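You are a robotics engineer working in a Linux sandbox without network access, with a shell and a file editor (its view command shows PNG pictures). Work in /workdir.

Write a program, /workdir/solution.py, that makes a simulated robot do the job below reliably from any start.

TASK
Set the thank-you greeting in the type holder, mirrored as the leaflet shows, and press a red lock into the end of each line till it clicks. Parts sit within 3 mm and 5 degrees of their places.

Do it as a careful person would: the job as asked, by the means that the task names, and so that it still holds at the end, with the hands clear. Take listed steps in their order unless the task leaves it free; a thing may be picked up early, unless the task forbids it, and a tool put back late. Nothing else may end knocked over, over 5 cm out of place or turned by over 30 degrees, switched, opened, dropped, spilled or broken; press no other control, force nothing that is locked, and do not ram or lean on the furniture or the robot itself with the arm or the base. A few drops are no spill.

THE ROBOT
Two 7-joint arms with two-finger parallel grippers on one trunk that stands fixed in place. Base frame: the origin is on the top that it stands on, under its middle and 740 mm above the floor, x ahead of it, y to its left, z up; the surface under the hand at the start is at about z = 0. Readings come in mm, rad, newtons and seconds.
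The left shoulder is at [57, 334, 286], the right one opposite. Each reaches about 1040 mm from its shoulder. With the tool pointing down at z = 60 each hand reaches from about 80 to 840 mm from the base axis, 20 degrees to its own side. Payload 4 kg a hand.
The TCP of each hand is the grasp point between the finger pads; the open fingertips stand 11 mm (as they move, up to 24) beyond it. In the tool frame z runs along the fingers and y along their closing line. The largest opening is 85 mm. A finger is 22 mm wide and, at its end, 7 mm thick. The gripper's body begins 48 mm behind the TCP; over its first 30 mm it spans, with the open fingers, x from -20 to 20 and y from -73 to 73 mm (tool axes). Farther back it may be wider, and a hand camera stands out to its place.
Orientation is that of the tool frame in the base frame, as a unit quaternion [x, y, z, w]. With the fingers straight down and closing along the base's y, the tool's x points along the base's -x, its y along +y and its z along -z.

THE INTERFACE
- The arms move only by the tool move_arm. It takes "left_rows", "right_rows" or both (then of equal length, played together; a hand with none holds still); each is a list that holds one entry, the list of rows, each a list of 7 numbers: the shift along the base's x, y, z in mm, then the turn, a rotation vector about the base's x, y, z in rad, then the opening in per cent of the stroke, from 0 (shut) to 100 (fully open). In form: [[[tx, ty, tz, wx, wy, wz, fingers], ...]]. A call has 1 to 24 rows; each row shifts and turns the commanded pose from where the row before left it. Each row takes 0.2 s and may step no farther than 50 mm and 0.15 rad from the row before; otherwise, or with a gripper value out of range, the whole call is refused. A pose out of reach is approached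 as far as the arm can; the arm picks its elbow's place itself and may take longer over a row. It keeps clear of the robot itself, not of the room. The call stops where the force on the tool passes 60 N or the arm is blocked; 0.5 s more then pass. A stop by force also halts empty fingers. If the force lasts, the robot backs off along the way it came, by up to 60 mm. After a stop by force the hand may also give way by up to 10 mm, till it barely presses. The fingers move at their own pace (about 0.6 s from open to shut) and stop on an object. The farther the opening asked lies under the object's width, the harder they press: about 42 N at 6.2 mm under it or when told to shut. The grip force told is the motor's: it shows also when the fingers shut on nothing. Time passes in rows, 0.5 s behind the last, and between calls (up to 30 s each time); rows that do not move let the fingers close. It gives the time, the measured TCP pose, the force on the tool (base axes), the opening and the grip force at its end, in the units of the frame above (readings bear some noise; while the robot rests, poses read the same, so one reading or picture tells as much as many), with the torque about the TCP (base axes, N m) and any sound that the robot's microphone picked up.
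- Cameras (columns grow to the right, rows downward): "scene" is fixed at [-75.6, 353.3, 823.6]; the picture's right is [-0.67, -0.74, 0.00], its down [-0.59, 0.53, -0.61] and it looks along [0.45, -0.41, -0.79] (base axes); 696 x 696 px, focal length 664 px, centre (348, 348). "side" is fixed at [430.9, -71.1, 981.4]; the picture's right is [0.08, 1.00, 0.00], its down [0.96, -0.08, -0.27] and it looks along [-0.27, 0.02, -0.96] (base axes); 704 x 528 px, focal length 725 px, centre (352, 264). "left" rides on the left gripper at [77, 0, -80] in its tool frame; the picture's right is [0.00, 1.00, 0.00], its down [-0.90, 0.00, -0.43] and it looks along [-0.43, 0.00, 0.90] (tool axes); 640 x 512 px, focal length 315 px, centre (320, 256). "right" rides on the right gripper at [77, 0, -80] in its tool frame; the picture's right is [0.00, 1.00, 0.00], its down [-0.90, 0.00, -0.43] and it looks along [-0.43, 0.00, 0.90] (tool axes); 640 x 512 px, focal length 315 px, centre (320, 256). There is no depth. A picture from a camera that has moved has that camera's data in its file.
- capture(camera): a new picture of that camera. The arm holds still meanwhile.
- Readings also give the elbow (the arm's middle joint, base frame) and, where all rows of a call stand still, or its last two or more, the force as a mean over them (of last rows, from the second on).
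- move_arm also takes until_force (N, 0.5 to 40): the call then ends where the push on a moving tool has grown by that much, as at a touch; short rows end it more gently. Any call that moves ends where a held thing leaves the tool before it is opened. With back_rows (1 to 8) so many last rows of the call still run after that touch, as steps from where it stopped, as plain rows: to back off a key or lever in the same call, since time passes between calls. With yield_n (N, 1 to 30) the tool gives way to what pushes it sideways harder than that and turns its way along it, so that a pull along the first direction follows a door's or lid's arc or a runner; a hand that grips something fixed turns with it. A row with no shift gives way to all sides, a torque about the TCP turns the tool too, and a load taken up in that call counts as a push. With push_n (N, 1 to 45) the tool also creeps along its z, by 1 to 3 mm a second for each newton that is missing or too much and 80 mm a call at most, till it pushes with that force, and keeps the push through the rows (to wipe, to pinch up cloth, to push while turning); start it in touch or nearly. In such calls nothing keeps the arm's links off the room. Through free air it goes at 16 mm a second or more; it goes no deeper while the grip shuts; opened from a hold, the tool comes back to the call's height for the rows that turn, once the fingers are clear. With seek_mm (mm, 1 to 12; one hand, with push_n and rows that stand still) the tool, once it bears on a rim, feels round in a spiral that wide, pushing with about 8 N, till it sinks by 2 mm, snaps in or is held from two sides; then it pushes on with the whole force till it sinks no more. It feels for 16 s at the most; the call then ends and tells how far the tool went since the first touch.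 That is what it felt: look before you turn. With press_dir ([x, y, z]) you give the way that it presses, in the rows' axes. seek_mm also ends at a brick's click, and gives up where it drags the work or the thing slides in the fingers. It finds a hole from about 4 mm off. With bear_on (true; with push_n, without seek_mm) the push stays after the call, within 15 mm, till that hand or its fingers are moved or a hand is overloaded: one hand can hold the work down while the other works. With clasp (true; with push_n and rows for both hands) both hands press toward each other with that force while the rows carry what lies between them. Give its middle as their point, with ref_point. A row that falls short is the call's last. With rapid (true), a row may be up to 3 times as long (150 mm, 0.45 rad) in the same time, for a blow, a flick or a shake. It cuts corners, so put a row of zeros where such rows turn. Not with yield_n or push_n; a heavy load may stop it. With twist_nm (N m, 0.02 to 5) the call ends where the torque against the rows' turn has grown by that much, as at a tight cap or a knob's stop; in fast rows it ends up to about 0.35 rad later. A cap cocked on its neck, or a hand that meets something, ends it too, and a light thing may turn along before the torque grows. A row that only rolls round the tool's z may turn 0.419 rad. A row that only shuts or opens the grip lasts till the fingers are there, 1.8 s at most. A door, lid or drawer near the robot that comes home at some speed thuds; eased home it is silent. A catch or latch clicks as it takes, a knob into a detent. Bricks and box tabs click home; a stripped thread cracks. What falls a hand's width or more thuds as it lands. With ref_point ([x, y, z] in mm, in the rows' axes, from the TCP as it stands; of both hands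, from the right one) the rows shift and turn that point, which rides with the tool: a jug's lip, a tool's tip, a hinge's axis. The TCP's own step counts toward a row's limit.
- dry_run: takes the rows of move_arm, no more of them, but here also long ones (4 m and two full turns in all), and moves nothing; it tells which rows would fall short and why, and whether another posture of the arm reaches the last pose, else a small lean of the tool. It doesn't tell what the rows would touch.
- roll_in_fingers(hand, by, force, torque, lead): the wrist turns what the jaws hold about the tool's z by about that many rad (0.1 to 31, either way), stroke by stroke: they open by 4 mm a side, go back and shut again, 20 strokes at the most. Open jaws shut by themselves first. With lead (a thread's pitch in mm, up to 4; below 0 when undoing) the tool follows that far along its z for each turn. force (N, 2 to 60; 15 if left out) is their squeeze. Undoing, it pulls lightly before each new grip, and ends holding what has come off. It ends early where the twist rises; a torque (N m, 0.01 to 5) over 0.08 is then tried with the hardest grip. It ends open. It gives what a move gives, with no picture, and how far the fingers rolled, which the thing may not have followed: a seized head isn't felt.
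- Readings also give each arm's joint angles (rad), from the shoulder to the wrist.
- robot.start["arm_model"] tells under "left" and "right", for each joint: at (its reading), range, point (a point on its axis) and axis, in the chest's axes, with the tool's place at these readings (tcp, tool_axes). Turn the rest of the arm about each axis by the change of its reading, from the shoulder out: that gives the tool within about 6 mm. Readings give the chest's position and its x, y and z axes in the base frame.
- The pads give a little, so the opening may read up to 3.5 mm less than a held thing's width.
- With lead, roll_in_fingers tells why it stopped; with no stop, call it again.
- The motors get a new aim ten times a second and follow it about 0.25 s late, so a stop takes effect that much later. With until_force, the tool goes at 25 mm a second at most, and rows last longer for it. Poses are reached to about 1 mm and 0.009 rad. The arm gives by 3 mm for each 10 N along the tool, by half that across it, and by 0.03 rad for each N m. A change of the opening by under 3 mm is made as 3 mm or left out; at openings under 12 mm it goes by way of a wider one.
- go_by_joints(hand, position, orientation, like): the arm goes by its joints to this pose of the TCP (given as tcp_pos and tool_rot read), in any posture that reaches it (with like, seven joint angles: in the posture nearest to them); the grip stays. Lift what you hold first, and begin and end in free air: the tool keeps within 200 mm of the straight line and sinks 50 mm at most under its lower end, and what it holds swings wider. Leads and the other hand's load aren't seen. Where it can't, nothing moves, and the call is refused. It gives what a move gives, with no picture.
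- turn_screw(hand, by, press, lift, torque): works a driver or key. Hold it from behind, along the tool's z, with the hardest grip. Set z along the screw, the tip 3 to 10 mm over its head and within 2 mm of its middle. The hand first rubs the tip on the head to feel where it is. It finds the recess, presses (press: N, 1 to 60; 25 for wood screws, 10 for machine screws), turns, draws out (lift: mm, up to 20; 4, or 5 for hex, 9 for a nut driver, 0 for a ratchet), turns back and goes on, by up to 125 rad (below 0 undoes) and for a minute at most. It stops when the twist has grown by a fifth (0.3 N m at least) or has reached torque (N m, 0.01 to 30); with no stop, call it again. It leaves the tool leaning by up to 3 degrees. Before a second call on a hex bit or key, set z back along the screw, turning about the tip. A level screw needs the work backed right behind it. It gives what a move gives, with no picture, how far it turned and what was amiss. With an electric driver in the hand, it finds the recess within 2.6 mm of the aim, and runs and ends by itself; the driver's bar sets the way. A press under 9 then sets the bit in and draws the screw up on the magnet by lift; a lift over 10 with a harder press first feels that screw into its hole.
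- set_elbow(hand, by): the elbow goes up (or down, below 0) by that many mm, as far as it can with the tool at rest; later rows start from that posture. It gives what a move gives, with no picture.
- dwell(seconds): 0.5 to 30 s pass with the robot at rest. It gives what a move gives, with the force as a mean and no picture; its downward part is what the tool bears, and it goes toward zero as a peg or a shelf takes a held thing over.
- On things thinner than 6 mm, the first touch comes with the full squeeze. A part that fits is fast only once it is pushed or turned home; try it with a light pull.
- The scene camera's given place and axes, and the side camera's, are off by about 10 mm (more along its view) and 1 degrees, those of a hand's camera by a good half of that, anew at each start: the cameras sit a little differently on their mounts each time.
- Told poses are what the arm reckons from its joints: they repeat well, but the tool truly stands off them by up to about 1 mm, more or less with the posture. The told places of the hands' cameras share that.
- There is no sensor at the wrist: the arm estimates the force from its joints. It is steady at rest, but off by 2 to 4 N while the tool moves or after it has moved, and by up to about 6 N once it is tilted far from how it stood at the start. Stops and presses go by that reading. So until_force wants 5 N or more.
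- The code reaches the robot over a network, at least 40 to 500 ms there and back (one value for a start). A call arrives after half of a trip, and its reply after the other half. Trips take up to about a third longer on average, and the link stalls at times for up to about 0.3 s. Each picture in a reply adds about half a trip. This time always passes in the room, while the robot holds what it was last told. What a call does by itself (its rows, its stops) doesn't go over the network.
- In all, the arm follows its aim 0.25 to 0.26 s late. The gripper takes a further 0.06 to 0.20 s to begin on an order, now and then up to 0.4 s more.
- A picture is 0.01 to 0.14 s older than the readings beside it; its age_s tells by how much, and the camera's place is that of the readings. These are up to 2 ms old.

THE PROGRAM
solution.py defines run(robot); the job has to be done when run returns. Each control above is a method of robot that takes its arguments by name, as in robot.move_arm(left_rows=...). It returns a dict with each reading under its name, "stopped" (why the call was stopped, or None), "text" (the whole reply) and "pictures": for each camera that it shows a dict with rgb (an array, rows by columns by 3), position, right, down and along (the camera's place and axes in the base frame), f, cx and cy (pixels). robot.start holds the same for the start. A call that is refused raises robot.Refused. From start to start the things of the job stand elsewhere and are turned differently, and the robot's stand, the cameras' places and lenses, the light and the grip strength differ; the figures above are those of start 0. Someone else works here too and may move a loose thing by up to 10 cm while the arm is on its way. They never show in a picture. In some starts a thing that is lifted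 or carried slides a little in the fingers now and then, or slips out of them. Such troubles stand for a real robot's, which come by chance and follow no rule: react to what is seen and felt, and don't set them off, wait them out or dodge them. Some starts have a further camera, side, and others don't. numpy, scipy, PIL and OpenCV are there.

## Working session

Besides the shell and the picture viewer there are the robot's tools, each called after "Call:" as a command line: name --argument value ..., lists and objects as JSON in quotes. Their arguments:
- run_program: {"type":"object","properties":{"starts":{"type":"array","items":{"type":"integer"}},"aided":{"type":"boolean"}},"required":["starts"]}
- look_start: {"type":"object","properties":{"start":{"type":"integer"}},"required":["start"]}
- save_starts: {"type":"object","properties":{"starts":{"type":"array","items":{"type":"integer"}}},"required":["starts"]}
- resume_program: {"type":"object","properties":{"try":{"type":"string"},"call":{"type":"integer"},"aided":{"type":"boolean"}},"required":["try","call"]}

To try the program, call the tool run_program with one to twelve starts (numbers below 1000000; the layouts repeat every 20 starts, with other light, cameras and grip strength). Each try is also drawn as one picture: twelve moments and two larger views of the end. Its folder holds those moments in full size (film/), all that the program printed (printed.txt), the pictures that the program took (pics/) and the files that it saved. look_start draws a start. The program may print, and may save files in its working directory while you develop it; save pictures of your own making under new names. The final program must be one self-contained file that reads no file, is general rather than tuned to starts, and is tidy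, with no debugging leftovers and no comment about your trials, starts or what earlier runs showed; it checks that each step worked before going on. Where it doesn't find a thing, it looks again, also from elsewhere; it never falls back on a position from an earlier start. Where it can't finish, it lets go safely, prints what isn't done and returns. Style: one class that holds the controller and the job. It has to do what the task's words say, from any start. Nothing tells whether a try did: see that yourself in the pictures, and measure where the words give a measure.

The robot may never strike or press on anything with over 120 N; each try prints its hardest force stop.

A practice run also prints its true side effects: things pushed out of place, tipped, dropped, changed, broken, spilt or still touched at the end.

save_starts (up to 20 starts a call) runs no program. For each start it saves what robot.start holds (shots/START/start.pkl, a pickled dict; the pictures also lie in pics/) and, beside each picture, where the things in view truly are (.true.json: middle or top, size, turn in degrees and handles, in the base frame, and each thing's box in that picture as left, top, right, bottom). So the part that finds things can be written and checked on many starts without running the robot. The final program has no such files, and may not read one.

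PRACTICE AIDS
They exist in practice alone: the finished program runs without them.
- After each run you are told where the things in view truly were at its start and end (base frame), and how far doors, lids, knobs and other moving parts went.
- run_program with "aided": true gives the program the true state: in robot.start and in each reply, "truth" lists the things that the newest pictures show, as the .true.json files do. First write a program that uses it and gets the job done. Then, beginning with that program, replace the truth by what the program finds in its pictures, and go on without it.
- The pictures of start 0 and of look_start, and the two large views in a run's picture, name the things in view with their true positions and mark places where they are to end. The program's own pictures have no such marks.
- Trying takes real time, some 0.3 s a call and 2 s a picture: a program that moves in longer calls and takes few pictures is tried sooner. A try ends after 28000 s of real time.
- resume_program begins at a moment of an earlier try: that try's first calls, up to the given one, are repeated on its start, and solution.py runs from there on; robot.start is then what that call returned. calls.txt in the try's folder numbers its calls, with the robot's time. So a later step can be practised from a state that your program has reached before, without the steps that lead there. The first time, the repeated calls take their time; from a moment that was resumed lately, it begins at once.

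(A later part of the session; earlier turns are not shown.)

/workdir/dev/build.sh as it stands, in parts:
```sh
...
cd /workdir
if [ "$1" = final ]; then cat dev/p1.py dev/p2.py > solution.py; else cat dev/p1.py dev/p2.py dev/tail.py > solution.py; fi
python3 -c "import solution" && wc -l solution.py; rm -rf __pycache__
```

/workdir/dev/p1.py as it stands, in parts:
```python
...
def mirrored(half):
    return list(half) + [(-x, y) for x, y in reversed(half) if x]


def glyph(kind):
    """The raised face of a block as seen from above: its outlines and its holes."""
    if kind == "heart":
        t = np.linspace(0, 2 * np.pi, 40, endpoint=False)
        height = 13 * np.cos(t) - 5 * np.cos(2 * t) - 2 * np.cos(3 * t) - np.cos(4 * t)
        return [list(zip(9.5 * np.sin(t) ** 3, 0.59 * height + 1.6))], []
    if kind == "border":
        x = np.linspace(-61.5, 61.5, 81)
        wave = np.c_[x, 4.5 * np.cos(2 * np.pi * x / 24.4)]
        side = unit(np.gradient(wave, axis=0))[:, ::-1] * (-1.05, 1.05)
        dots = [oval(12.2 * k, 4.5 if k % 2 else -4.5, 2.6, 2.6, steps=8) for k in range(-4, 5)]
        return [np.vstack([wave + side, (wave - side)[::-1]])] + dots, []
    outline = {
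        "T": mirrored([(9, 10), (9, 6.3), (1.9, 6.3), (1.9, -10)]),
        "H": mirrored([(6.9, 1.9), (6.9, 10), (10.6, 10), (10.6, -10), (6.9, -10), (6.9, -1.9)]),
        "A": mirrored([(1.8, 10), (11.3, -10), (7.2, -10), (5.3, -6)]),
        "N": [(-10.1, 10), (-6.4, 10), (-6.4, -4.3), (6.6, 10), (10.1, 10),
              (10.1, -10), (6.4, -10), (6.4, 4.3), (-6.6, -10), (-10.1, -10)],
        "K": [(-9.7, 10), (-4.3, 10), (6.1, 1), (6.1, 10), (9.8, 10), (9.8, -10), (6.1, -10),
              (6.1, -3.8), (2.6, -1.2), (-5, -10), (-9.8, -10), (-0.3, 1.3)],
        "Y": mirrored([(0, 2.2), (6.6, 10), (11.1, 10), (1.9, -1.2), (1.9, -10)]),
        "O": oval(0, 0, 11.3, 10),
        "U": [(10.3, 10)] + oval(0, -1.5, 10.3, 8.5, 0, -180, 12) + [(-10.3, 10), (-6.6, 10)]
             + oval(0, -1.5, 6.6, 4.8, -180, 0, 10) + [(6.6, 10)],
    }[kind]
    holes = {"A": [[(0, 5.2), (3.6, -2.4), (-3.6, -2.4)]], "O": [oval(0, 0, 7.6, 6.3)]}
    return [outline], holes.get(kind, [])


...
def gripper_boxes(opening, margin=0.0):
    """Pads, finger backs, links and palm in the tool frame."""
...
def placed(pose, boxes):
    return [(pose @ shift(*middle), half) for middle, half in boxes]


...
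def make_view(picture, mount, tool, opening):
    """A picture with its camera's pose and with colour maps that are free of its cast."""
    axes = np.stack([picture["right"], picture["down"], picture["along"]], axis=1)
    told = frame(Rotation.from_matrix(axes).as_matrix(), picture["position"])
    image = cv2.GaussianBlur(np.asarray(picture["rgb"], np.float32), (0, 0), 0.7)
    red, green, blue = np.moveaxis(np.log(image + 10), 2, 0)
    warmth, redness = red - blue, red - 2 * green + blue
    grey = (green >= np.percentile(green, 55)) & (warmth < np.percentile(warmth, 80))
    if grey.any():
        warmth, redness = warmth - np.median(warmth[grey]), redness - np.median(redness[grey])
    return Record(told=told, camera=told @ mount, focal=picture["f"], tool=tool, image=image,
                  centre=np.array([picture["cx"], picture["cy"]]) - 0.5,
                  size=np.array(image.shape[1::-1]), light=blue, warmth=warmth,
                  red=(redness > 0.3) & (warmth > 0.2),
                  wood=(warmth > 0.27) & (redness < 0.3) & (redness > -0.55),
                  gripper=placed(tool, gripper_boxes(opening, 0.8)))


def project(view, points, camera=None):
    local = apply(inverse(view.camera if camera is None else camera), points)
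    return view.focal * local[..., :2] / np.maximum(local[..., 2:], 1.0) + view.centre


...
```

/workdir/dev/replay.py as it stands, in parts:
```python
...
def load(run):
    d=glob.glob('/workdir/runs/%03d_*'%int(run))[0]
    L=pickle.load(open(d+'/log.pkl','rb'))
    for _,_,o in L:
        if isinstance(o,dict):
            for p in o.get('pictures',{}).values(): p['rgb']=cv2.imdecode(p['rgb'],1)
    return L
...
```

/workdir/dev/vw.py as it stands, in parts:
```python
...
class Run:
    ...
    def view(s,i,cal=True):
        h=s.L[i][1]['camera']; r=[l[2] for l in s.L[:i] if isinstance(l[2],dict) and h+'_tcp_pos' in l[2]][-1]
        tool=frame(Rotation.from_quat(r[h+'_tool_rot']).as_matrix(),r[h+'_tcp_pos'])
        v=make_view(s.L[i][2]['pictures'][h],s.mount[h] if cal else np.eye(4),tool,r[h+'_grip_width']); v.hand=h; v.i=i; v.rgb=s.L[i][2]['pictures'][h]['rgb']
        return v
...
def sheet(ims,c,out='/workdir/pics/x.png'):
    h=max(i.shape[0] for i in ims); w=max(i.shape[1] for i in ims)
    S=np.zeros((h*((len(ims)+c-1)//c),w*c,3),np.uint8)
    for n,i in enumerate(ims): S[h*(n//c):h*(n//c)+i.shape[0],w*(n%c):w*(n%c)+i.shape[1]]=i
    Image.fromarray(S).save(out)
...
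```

View /workdir/pics/x.png

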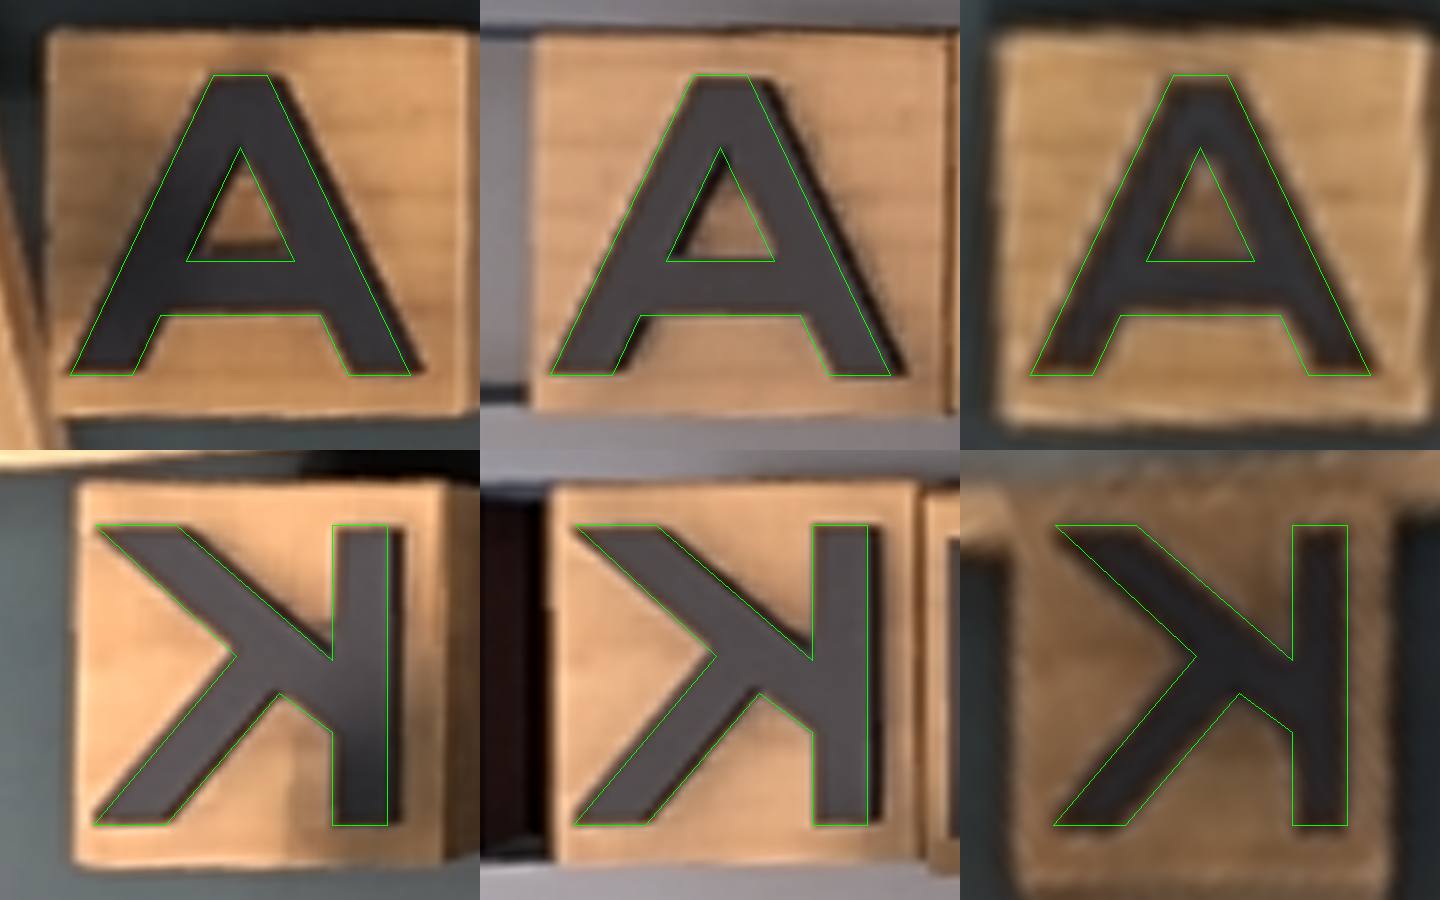

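```bash
cd /workdir && python3 - <<'E'
s=open('dev/p1.py').read()
s=s.replace('mirrored([(1.8, 10), (11.3, -10), (7.2, -10), (5.3, -6)])','mirrored([(2, 10), (11.5, -10), (7.5, -10), (5.6, -6)])')
s=s.replace('[(0, 5.2), (3.6, -2.4), (-3.6, -2.4)]','[(0, 5.7), (3.8, -2.3), (-3.8, -2.3)]')
s=s.replace('''[(-9.7, 10), (-4.3, 10), (6.1, 1), (6.1, 10), (9.8, 10), (9.8, -10), (6.1, -10),
              (6.1, -3.8), (2.6, -1.2), (-5, -10), (-9.8, -10), (-0.3, 1.3)]''','''[(-10.1, 10), (-4.4, 10), (6.4, 1), (6.4, 10), (10.1, 10), (10.1, -10), (6.4, -10),
              (6.4, -3.8), (2.4, -0.9), (-5.5, -10), (-10.2, -10), (-0.4, 1.6)]''')
open('dev/p1.py','w').write(s)
E
awk '/^\[37[0-9] /{p=1} p' runs/008_start0/notes.txt | cut -c1-260 | grep -v "lower\|fingers\|holder True" | head -130
```

```text
[372 459s]   confirm A (301.3 -69.7 16.5 y-81.7 t0.5)
[372 459s]       -> A(301.6 -69.1 17.1 y-82.1 t1.4) s0.73 o0.80 l0.93 in holder [7.86, 41.41, 16.95, 0.1, 1.21, -0.1]
[373 459s] PLAN N left N (270.6 78.4 16.2 y86.9 t0.1) -> slot pitch -24 cost 108 roll 149 325
[375 462s]   confirm N (270.6 78.4 16.2 y86.9 t0.1)
[375 462s]       -> N(271.1 79.2 16.3 y86.7 t0.7) s0.78 o0.82 l0.78 in holder 
[381 473s]   held 18 N(297.9 -39.6 60.9 y-82.1 t0.2) s0.64 o0.67 l0.71 change [0.0, 0.0, 0.0, 0.0, 0.0, 0.0]
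[391 485s]   confirm N (297.4 -42.9 17.0 y-81.7 t0.1)
[391 485s]       -> N(297.3 -43.1 16.6 y-81.7 t0.5) s0.70 o0.76 l0.89 in holder [-18.28, 40.53, 16.52, 0.06, -0.52, 0.2]
[392 485s] PLAN K left K (345.2 193.7 16.3 y-96.2 t0.0) -> slot pitch 0 cost 15 roll 109 154
[395 493s]   confirm K (345.2 193.7 16.3 y-96.2 t0.0)
[395 493s]       -> K(345.8 194.1 16.2 y-95.8 t0.3) s0.74 o0.82 l0.87 in holder 
[401 501s]   held 18 K(293.2 -15.4 52.4 y-82.3 t0.0) s0.66 o0.72 l0.74 change [0.0, 0.0, 0.0, 0.0, 0.0, 0.0]
[410 512s]   confirm K (294.6 -17.0 16.2 y-81.8 t0.4)
[410 512s]       -> K(294.5 -16.9 16.3 y-82.2 t1.2) s0.68 o0.73 l0.92 in holder [-44.53, 41.47, 16.21, 0.23, 1.2, -0.28]
[411 512s] PLAN heart left heart (332.8 90.7 16.2 y-90.0 t0.0) -> slot pitch 0 cost 15 roll 131 163
[413 514s]   confirm heart (332.8 90.7 16.2 y-90.0 t0.0)
[413 514s]       -> heart(333.2 91.2 16.5 y-90.3 t0.1) s0.86 o0.85 l0.94 in holder 
[419 522s]   held 1 heart(267.4 -124.0 52.0 y-82.1 t0.9) s0.70 o0.75 l0.79 change [-0.49, 0.02, -0.04, 0.05, 0.86, -0.08]
[427 532s]   confirm heart (267.6 -126.4 16.9 y-81.9 t0.5)
[427 532s]       -> heart(267.6 -126.4 16.2 y-81.7 t0.2) s0.79 o0.80 l0.95 in holder [59.96, -0.54, 16.2, -0.03, -0.14, 0.18]
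[428 532s] PLAN Y left Y (282.6 -328.0 16.5 y-43.5 t0.2) -> slot pitch 0 cost 32 roll 208 162
[430 535s]   confirm Y (282.6 -328.0 16.5 y-43.5 t0.2)
[430 535s]       -> Y(282.6 -327.9 16.7 y-43.7 t0.4) s0.79 o0.83 l0.88 in holder 
[436 544s]   held 18 Y(263.1 -99.2 53.2 y-81.9 t0.9) s0.64 o0.68 l0.77 change [0.51, -0.18, 0.53, 0.08, -1.16, -0.04]
[444 553s]   confirm Y (264.3 -100.9 16.3 y-81.8 t0.2)
[444 553s]       -> Y(263.8 -101.4 16.4 y-81.7 t0.7) s0.75 o0.78 l0.94 in holder [34.74, -0.64, 16.48, 0.18, 0.66, 0.22]
[445 553s] PLAN O left O (333.7 152.8 16.3 y-91.3 t0.0) -> slot pitch 0 cost 16 roll 122 161
[447 556s]   confirm O (333.7 152.8 16.3 y-91.3 t0.0)
[447 556s]       -> O(334.3 153.1 16.5 y-90.2 t0.2) s0.89 o0.90 l0.89 in holder 
[453 566s]   held 1 O(260.0 -69.6 51.9 y-82.0 t0.6) s0.65 o0.73 l0.77 change [-0.05, 0.18, 0.29, -0.02, 0.61, 0.1]
[463 577s]   confirm O (261.0 -74.4 16.3 y-82.0 t0.5)
[463 577s]       -> O(261.0 -73.5 16.1 y-82.0 t0.8) s0.76 o0.80 l0.94 in holder [6.6, 0.07, 15.95, -0.21, 0.64, -0.1]
[464 577s] PLAN U left U (281.6 153.3 16.3 y-90.1 t0.0) -> slot pitch 0 cost 13 roll 129 160
[466 580s]   confirm U (281.6 153.3 16.3 y-90.1 t0.0)
[466 580s]       -> U(282.0 153.9 16.3 y-90.4 t0.3) s0.85 o0.87 l0.90 in holder 
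[472 589s]   held 1 U(256.2 -44.9 52.5 y-82.2 t0.2) s0.77 o0.80 l0.80 change [0.01, -0.68, 0.79, -0.07, -0.32, 0.21]
[472 589s]   holder False 
[477 597s]   held 1 U(255.9 -45.6 53.9 y-82.5 t0.3) s0.77 o0.80 l0.80 change [0.17, 0.71, -1.24, -0.01, 0.13, 0.18]
[487 608s]   confirm U (256.6 -47.5 16.8 y-82.1 t0.1)
[487 608s]       -> U(256.7 -47.4 16.5 y-81.3 t0.7) s0.79 o0.84 l0.93 in holder [-19.83, -0.35, 16.29, -0.03, 0.57, 0.6]
[488 608s] PLAN heart left heart (280.6 -217.1 16.3 y164.8 t0.1) -> slot pitch 0 cost 21 roll 53 159
[490 613s]   confirm heart (280.6 -217.1 16.3 y164.8 t0.1)
[490 613s]       -> heart(280.9 -217.7 16.5 y164.7 t0.3) s0.75 o0.80 l0.90 in holder 
[496 622s]   held 18 heart(254.4 -19.9 52.5 y-82.1 t0.7) s0.68 o0.73 l0.75 change [0.0, 0.0, 0.0, 0.0, 0.0, 0.0]
[504 632s]   confirm heart (253.0 -23.0 16.7 y-81.8 t0.2)
[504 632s]       -> heart(253.2 -22.7 16.7 y-81.9 t0.9) s0.77 o0.79 l0.95 in holder [-44.72, -0.29, 16.55, -0.05, 0.81, 0.12]
[505 632s] PLAN border left border (232.7 -280.1 17.0 y-89.9 t0.1) -> slot pitch 0 cost 10 roll 164 166
[507 635s]   confirm border (232.7 -280.1 17.0 y-89.9 t0.1)
[507 635s]       -> border(232.7 -279.8 16.9 y-90.0 t0.4) s0.92 o0.91 l0.86 in holder 
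[513 643s]   held 18 border(219.7 -78.4 53.0 y-81.7 t0.1) s0.84 o0.84 l0.71 change [0.0, 0.0, 0.0, 0.0, 0.0, 0.0]
[523 655s]   confirm border (220.0 -80.4 16.6 y-82.1 t0.0)
[523 655s]       -> border(219.8 -80.5 16.5 y-81.9 t0.3) s0.90 o0.90 l0.83 in holder [7.72, -41.58, 16.68, -0.07, 0.15, -0.01]
[524 655s] PLAN lock left lock (228.8 92.2 15.9 y-91.0 t0.1) -> slot pitch 0 cost 6 roll 143 152
[526 658s]   confirm lock (228.8 92.2 15.9 y-91.0 t0.1)
[526 658s]       -> lock(229.3 93.1 14.0 y-90.9 t0.1) s0.83 o0.80 l0.97 in holder 
[532 665s]   held 18 lock(291.0 3.2 52.3 y-81.7 t0.4) s0.00 o0.76 l0.84 change [0.0, 0.0, 0.0, 0.0, 0.0, 0.0]
[538 672s]   confirm lock (290.9 3.5 15.1 y-81.9 t0.3)
[538 672s] survey left
[538 672s] PRINT Trying again: the lock is not where it was.
[542 683s] PLAN lock right lock (230.0 216.2 15.9 y-91.9 t0.0) -> slot pitch 0 cost 44 roll 195 222
[544 688s]   confirm lock (230.0 216.2 15.9 y-91.9 t0.0)
[544 688s]       -> lock(232.2 216.2 15.6 y-90.8 t0.4) s0.80 o0.80 l1.00 in holder 
[550 698s]   held 18 lock(291.6 3.4 51.4 y-81.9 t1.9) s0.00 o0.69 l1.00 change [0.0, 0.0, 0.0, 0.0, 0.0, 0.0]
[555 702s]   held 18 lock(292.8 2.6 51.9 y-81.6 t1.9) s0.00 o0.69 l1.00 change [0.0, 0.0, 0.0, 0.0, 0.0, 0.0]
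[560 708s]   held 18 lock(291.6 2.6 51.1 y-81.6 t1.5) s0.00 o0.67 l1.00 change [0.0, 0.0, 0.0, 0.0, 0.0, 0.0]
[565 713s]   held 18 lock(292.7 3.3 52.6 y-81.7 t2.0) s0.00 o0.67 l1.00 change [0.0, 0.0, 0.0, 0.0, 0.0, 0.0]
[568 717s] PRINT Trying again: the lock does not go into its line.
[572 720s]   held 18 lock(280.1 103.9 52.2 y-60.0 t1.2) s0.00 o0.82 l1.00 change [0.0, 0.0, 0.0, 0.0, 0.0, 0.0]
[577 726s] PLAN lock right lock (280.2 104.6 15.5 y-60.3 t0.3) -> slot pitch 0 cost 6 roll 236 223
[579 727s]   confirm lock (280.2 104.6 15.5 y-60.3 t0.3)
[579 727s]       -> lock(280.2 104.5 15.5 y-60.2 t0.7) s0.75 o0.84 l1.00 in holder 
[585 735s]   held 18 lock(292.9 2.8 51.1 y-81.2 t0.6) s0.00 o0.70 l1.00 change [0.0, 0.0, 0.0, 0.0, 0.0, 0.0]
[590 740s]   held 18 lock(292.5 1.0 48.8 y-81.5 t2.2) s0.00 o0.70 l1.00 change [0.0, 0.0, 0.0, 0.0, 0.0, 0.0]
[595 745s]   held 18 lock(292.3 1.0 48.5 y-81.1 t2.8) s0.00 o0.74 l1.00 change [0.0, 0.0, 0.0, 0.0, 0.0, 0.0]
[600 750s]   held 18 lock(292.4 0.6 48.5 y-81.6 t2.5) s0.00 o0.72 l1.00 change [0.0, 0.0, 0.0, 0.0, 0.0, 0.0]
[603 754s] PRINT Trying again: the lock does not go into its line.
[607 756s]   held 18 lock(279.7 104.0 52.0 y-59.9 t0.9) s0.00 o0.88 l1.00 change [0.0, 0.0, 0.0, 0.0, 0.0, 0.0]
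[612 763s] PLAN lock right lock (280.1 105.1 15.5 y-60.1 t0.1) -> slot pitch 0 cost 6 roll 56 43
[614 769s]   confirm lock (280.1 105.1 15.5 y-60.1 t0.1)
[614 769s] survey right 
      lock(224.8 169.8 16.6 y8.1 t3.8) s0.67 o0.65 l0.92 
      lock(293.6 5.2 18.0 y98.2 t173.5) s0.52 o0.61 l1.00
[614 769s] PRINT Trying again: the lock is not where it was.
[619 780s]   confirm lock (293.6 5.2 18.0 y98.2 t173.5)
[619 780s] survey right 
      lock(279.2 105.6 15.6 y120.3 t0.1) s0.83 o0.74 l1.00 
      lock(293.2 4.0 15.2 y98.3 t0.0) s0.76 o0.81 l1.00 
      lock(247.0 -2.1 3.5 y-82.1 t12.2) s0.77 o0.79 l0.97
[619 780s] PRINT Trying again: the lock is not where it was.
[625 793s] heard snap [[0.5, 0.1, 0.0], [-3.5, -4.2, 22.1]]
[628 795s] PLAN lock right lock (279.2 105.6 15.6 y-59.7 t0.1) -> slot pitch 0 cost 7 roll 236 218
[630 797s]   confirm lock (279.2 105.6 15.6 y-59.7 t0.1)
[630 797s]       -> lock(279.8 105.5 15.5 y-60.0 t0.5) s0.77 o0.83 l1.00 in holder 
[636 804s]   held 18 lock(251.0 -3.8 50.6 y-81.8 t1.7) s0.00 o0.84 l1.00 change [0.0, 0.0, 0.0, 0.0, 0.0, 0.0]
[645 815s]   confirm lock (251.3 -2.3 17.0 y-81.7 t0.2)
[645 815s]       -> lock(251.1 -2.6 16.7 y-82.0 t0.4) s0.81 o0.88 l1.00 in holder [-64.59, -0.29, 16.78, -0.29, -0.37, -0.3]
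[653 825s] heard snap [[0.7, -0.1, -0.1], [-2.6, -6.6, 33.5]]
[656 828s] PLAN lock right lock (224.8 169.8 16.6 y8.1 t3.8) -> slot pitch 0 cost 17 roll 297 213
[658 831s]   confirm lock (224.8 169.8 16.6 y8.1 t3.8)
[658 831s] survey right 
      lock(218.6 175.6 12.8 y-175.2 t89.9) s0.77 o0.83 l1.00
[658 831s] PRINT Trying again: the lock is not where it was.
[662 837s]   confirm lock (218.6 175.6 12.8 y-175.2 t89.9)
[662 837s]       -> lock(218.3 175.7 12.8 y37.1 t90.3) s0.79 o0.84 l1.00 lock(218.4 175.8 13.0 y-74.6 t90.0) s0.76 o0.69 l1.00 in holder 
[663 837s] PLAN lock right lock (218.3 175.7 12.8 y37.1 t90.3) -> (320.0 144.9 16.0 y-120.0 t0.0) pitch -30 cost 103 roll 129 177
[663 837s] PLAN lock right lock (218.3 175.7 12.8 y37.1 t90.3) -> (320.0 144.9 16.0 y-120.0 t0.0) pitch -30 cost 103 roll 129 177
[665 841s]   confirm lock (218.3 175.7 12.8 y37.1 t90.3)
[665 841s]       -> lock(218.6 175.6 12.3 y172.0 t89.1) s0.68 o0.80 l1.00 in holder 
[671 853s]   held 18 lock(318.9 145.0 72.5 y-119.9 t0.8) s0.00 o0.89 l1.00 change [0.0, 0.0, 0.0, 0.0, 0.0, 0.0]
[676 860s] PLAN lock right lock (320.9 144.7 16.2 y-120.5 t0.4) -> slot pitch 0 cost 13 roll 178 213
[678 864s]   confirm lock (320.9 144.7 16.2 y-120.5 t0.4)
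[678 864s]       -> lock(321.1 144.6 16.1 y-120.0 t0.5) s0.78 o0.75 l1.00 in holder 
[684 872s]   held 18 lock(210.8 -9.9 50.1 y-81.4 t1.8) s0.00 o0.81 l1.00 change [0.0, 0.0, 0.0, 0.0, 0.0, 0.0]
[691 880s]   confirm lock (211.0 -7.6 17.1 y-81.6 t0.2)
[691 880s]       -> lock(210.7 -7.5 17.0 y-81.7 t0.4) s0.78 o0.86 l1.00 in holder [-65.09, -41.07, 17.07, 0.15, -0.29, 0.32]
[698 890s] heard snap [[0.7, -0.2, -0.1], [-0.8, -3.6, 27.1]]
[706 905s] PRINT The greeting is set and locked.
```

```bash
cd /workdir && python3 dev/vw.py 8 3 532 538 614 665 671 706
```

```text
(no output)
```

View /workdir/pics/x.png

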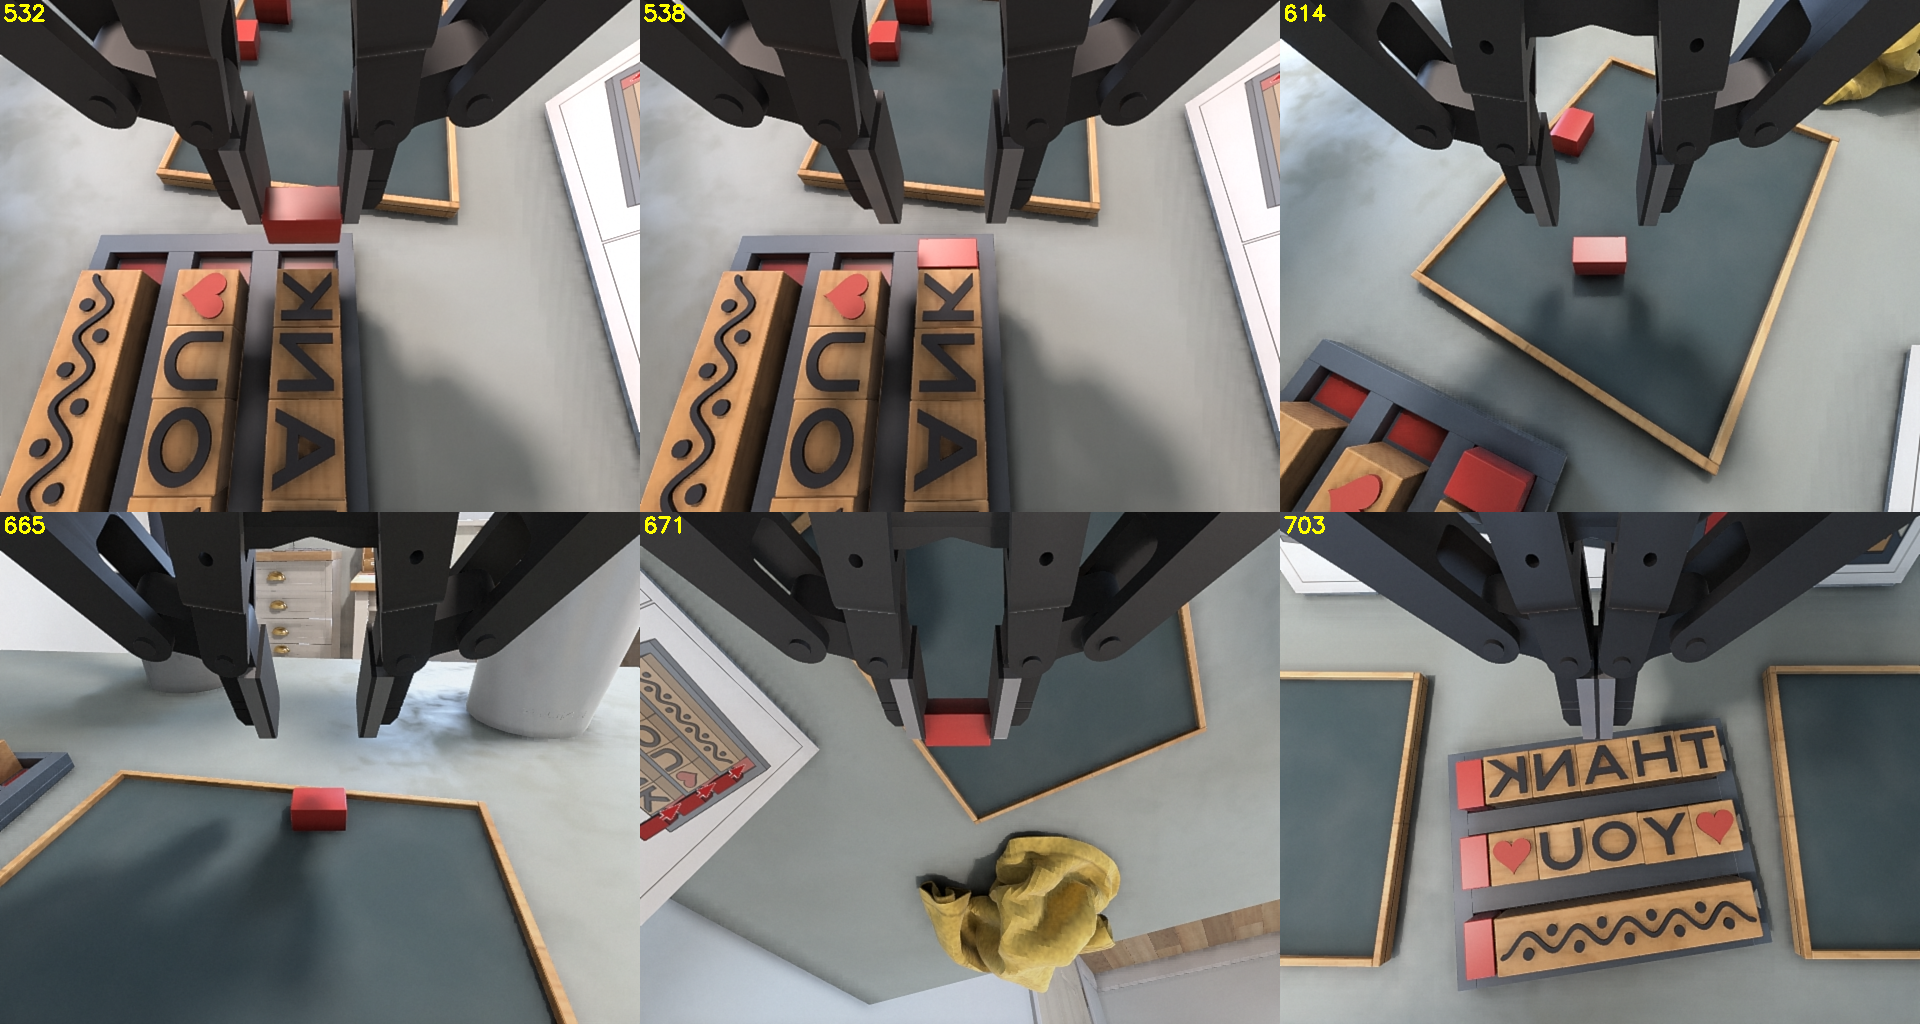

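```bash
cd /workdir && cat > dev/t7.py <<'E'
from vw import *
R=Run(8); ims=[]
def ab(v):
    r,g,b=np.moveaxis(np.log(v.image+10),2,0); a=r-g; b=g-b; w=a+b
    grey=(g>=np.percentile(g,55))&(w<np.percentile(w,80))
    return a-np.median(a[grey]),b-np.median(b[grey])
for i in (532,538,614,665,703,23):
    v=R.view(i); a,b=ab(v)
    red=(a>.1)&(abs(b)<.45*a+.0)
    im=v.rgb.copy(); im[red]=(255,0,255); im[v.wood&~red]=(0,255,0)
    ims.append(im[::-1,::-1])
    if i==538:
        for p in ((308,252),(308,258),(300,300),(210,295),(130,265),(220,265)): print(i,p,a[511-p[1],639-p[0]].round(2),b[511-p[1],639-p[0]].round(2),v.rgb[511-p[1],639-p[0]])
    if i==614:
        for p in ((318,245),(318,250),(318,268),(290,120)): print(i,p,a[511-p[1],639-p[0]].round(2),b[511-p[1],639-p[0]].round(2),v.rgb[511-p[1],639-p[0]])
sheet(ims,3)
E
python3 dev/t7.py
```

```text
538 (308, 252) 0.35 0.01 [254 172 166]
538 (308, 258) 0.37 0.02 [254 169 162]
538 (300, 300) 0.26 0.25 [155 115  85]
538 (210, 295) 0.72 0.06 [221 101  92]
538 (130, 265) 0.66 -0.03 [126  59  60]
538 (220, 265) 0.37 0.01 [160 106 102]
614 (318, 245) 0.24 0.03 [237 191 185]
614 (318, 250) 0.25 0.02 [236 188 183]
614 (318, 268) 0.85 0.02 [70 25 24]
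614 (290, 120) 0.82 0.01 [229  98  97]
```

View /workdir/pics/x.png

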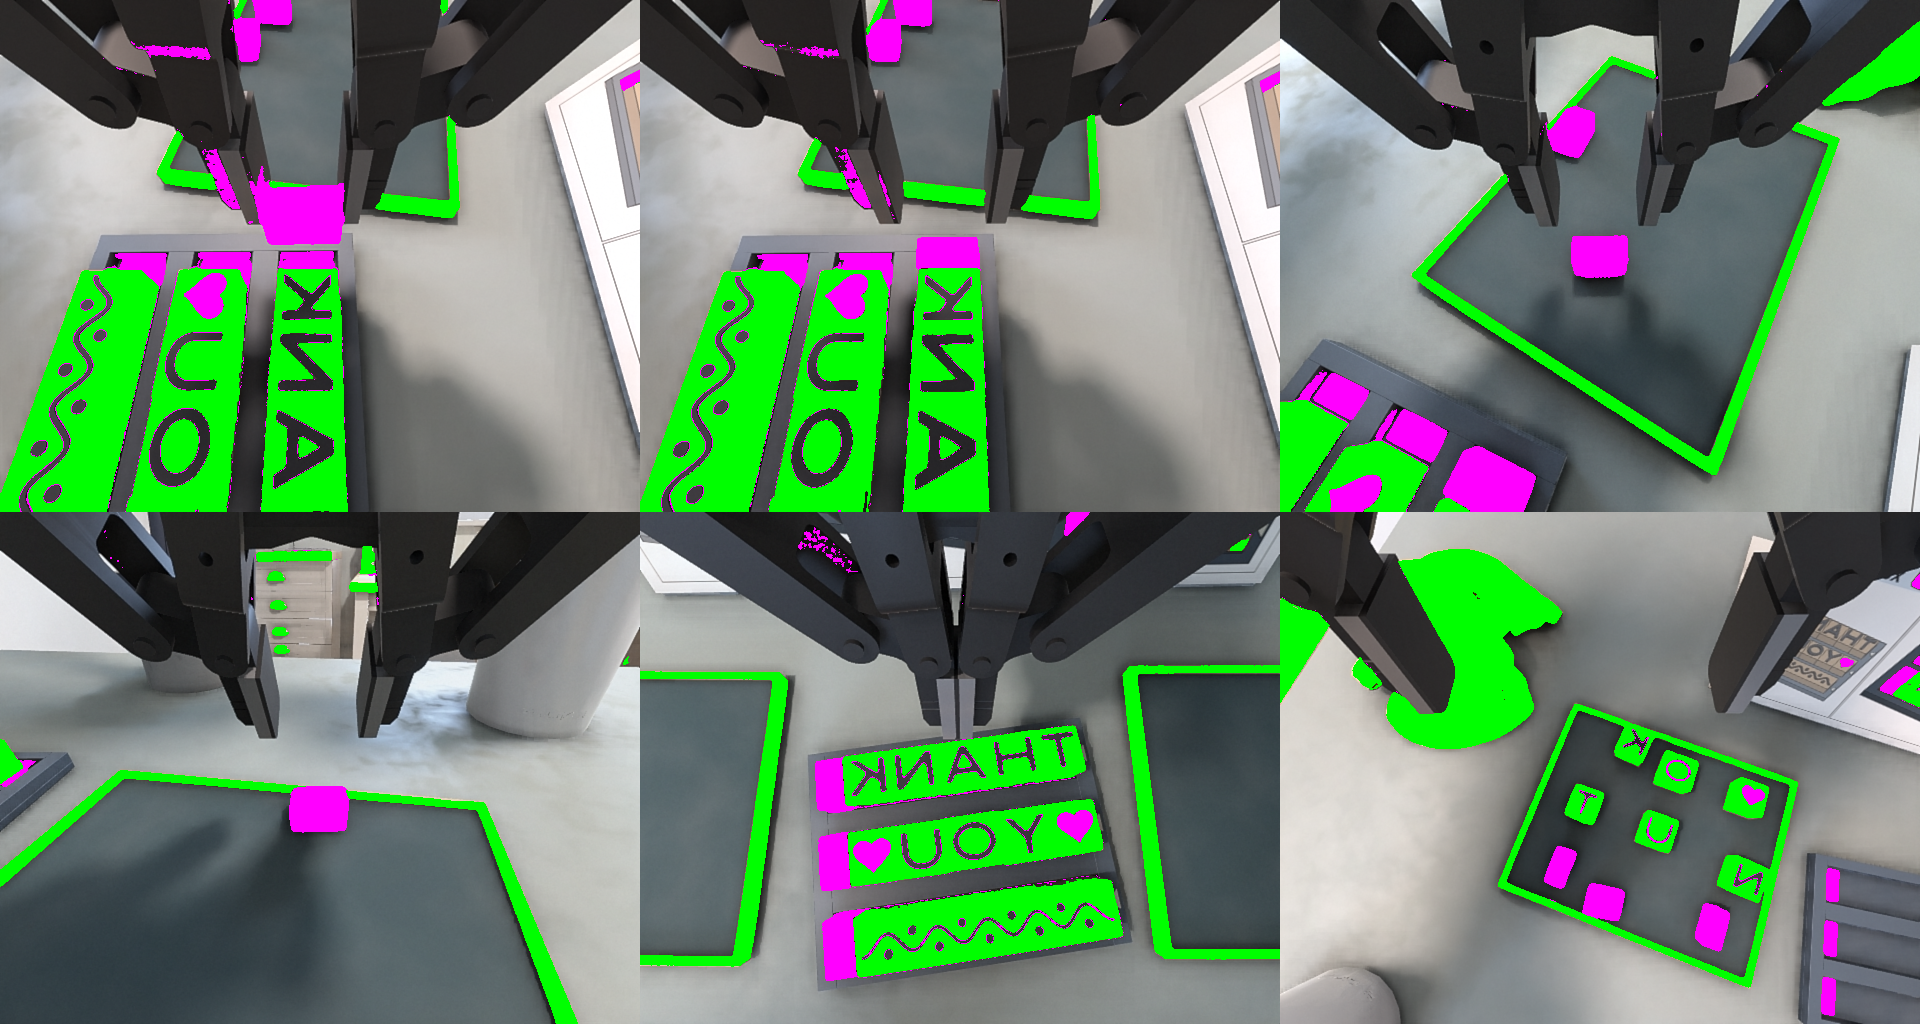

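```bash
cd /workdir && python3 - <<'E'
s=open('dev/p1.py').read()
old=s[s.index("    red, green, blue = np.moveaxis(np.log(image + 10), 2, 0)"):s.index("def project(")]
new='''    red, green, blue = np.moveaxis(np.log(image + 10), 2, 0)
    grey = (green >= np.percentile(green, 55)) & (red - blue <= np.percentile(red - blue, 80))
    rosy, yellow = (hue - np.median(hue[grey] if grey.any() else hue)
                    for hue in (red - green, green - blue))
    ruddy = ((rosy > 0.16) & (abs(yellow) < 0.45 * rosy)).astype(np.uint8)
    return Record(told=told, camera=told @ mount, focal=picture["f"], tool=tool, image=image,
                  centre=np.array([picture["cx"], picture["cy"]]) - 0.5,
                  size=np.array(image.shape[1::-1]), light=blue, warmth=rosy + yellow,
                  red=cv2.erode(ruddy, cv2.getStructuringElement(cv2.MORPH_CROSS, (3, 3))) > 0,
                  wood=(rosy + yellow > 0.27) & (yellow > 0.45 * rosy) & (yellow - rosy < 0.55),
                  gripper=placed(tool, gripper_boxes(opening, 0.8)))


'''
s=s.replace(old,new)
open('dev/p1.py','w').write(s)
E
cat > dev/t8.py <<'E'
from vw import *
import pickle
ims=[]
for s in range(20):
    st=pickle.load(open(f'/workdir/shots/{s}/start.pkl','rb'))
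    v=make_view(st['pictures']['scene'],np.eye(4),np.eye(4),85)
    im=np.array(st['pictures']['scene']['rgb'],np.uint8); im[v.red]=(255,0,255); im[v.wood]=(0,255,0)
    ims.append(cv2.resize(im,(400,400),interpolation=cv2.INTER_AREA))
sheet(ims,5)
E
python3 dev/t8.py
```

```text
(no output)
```

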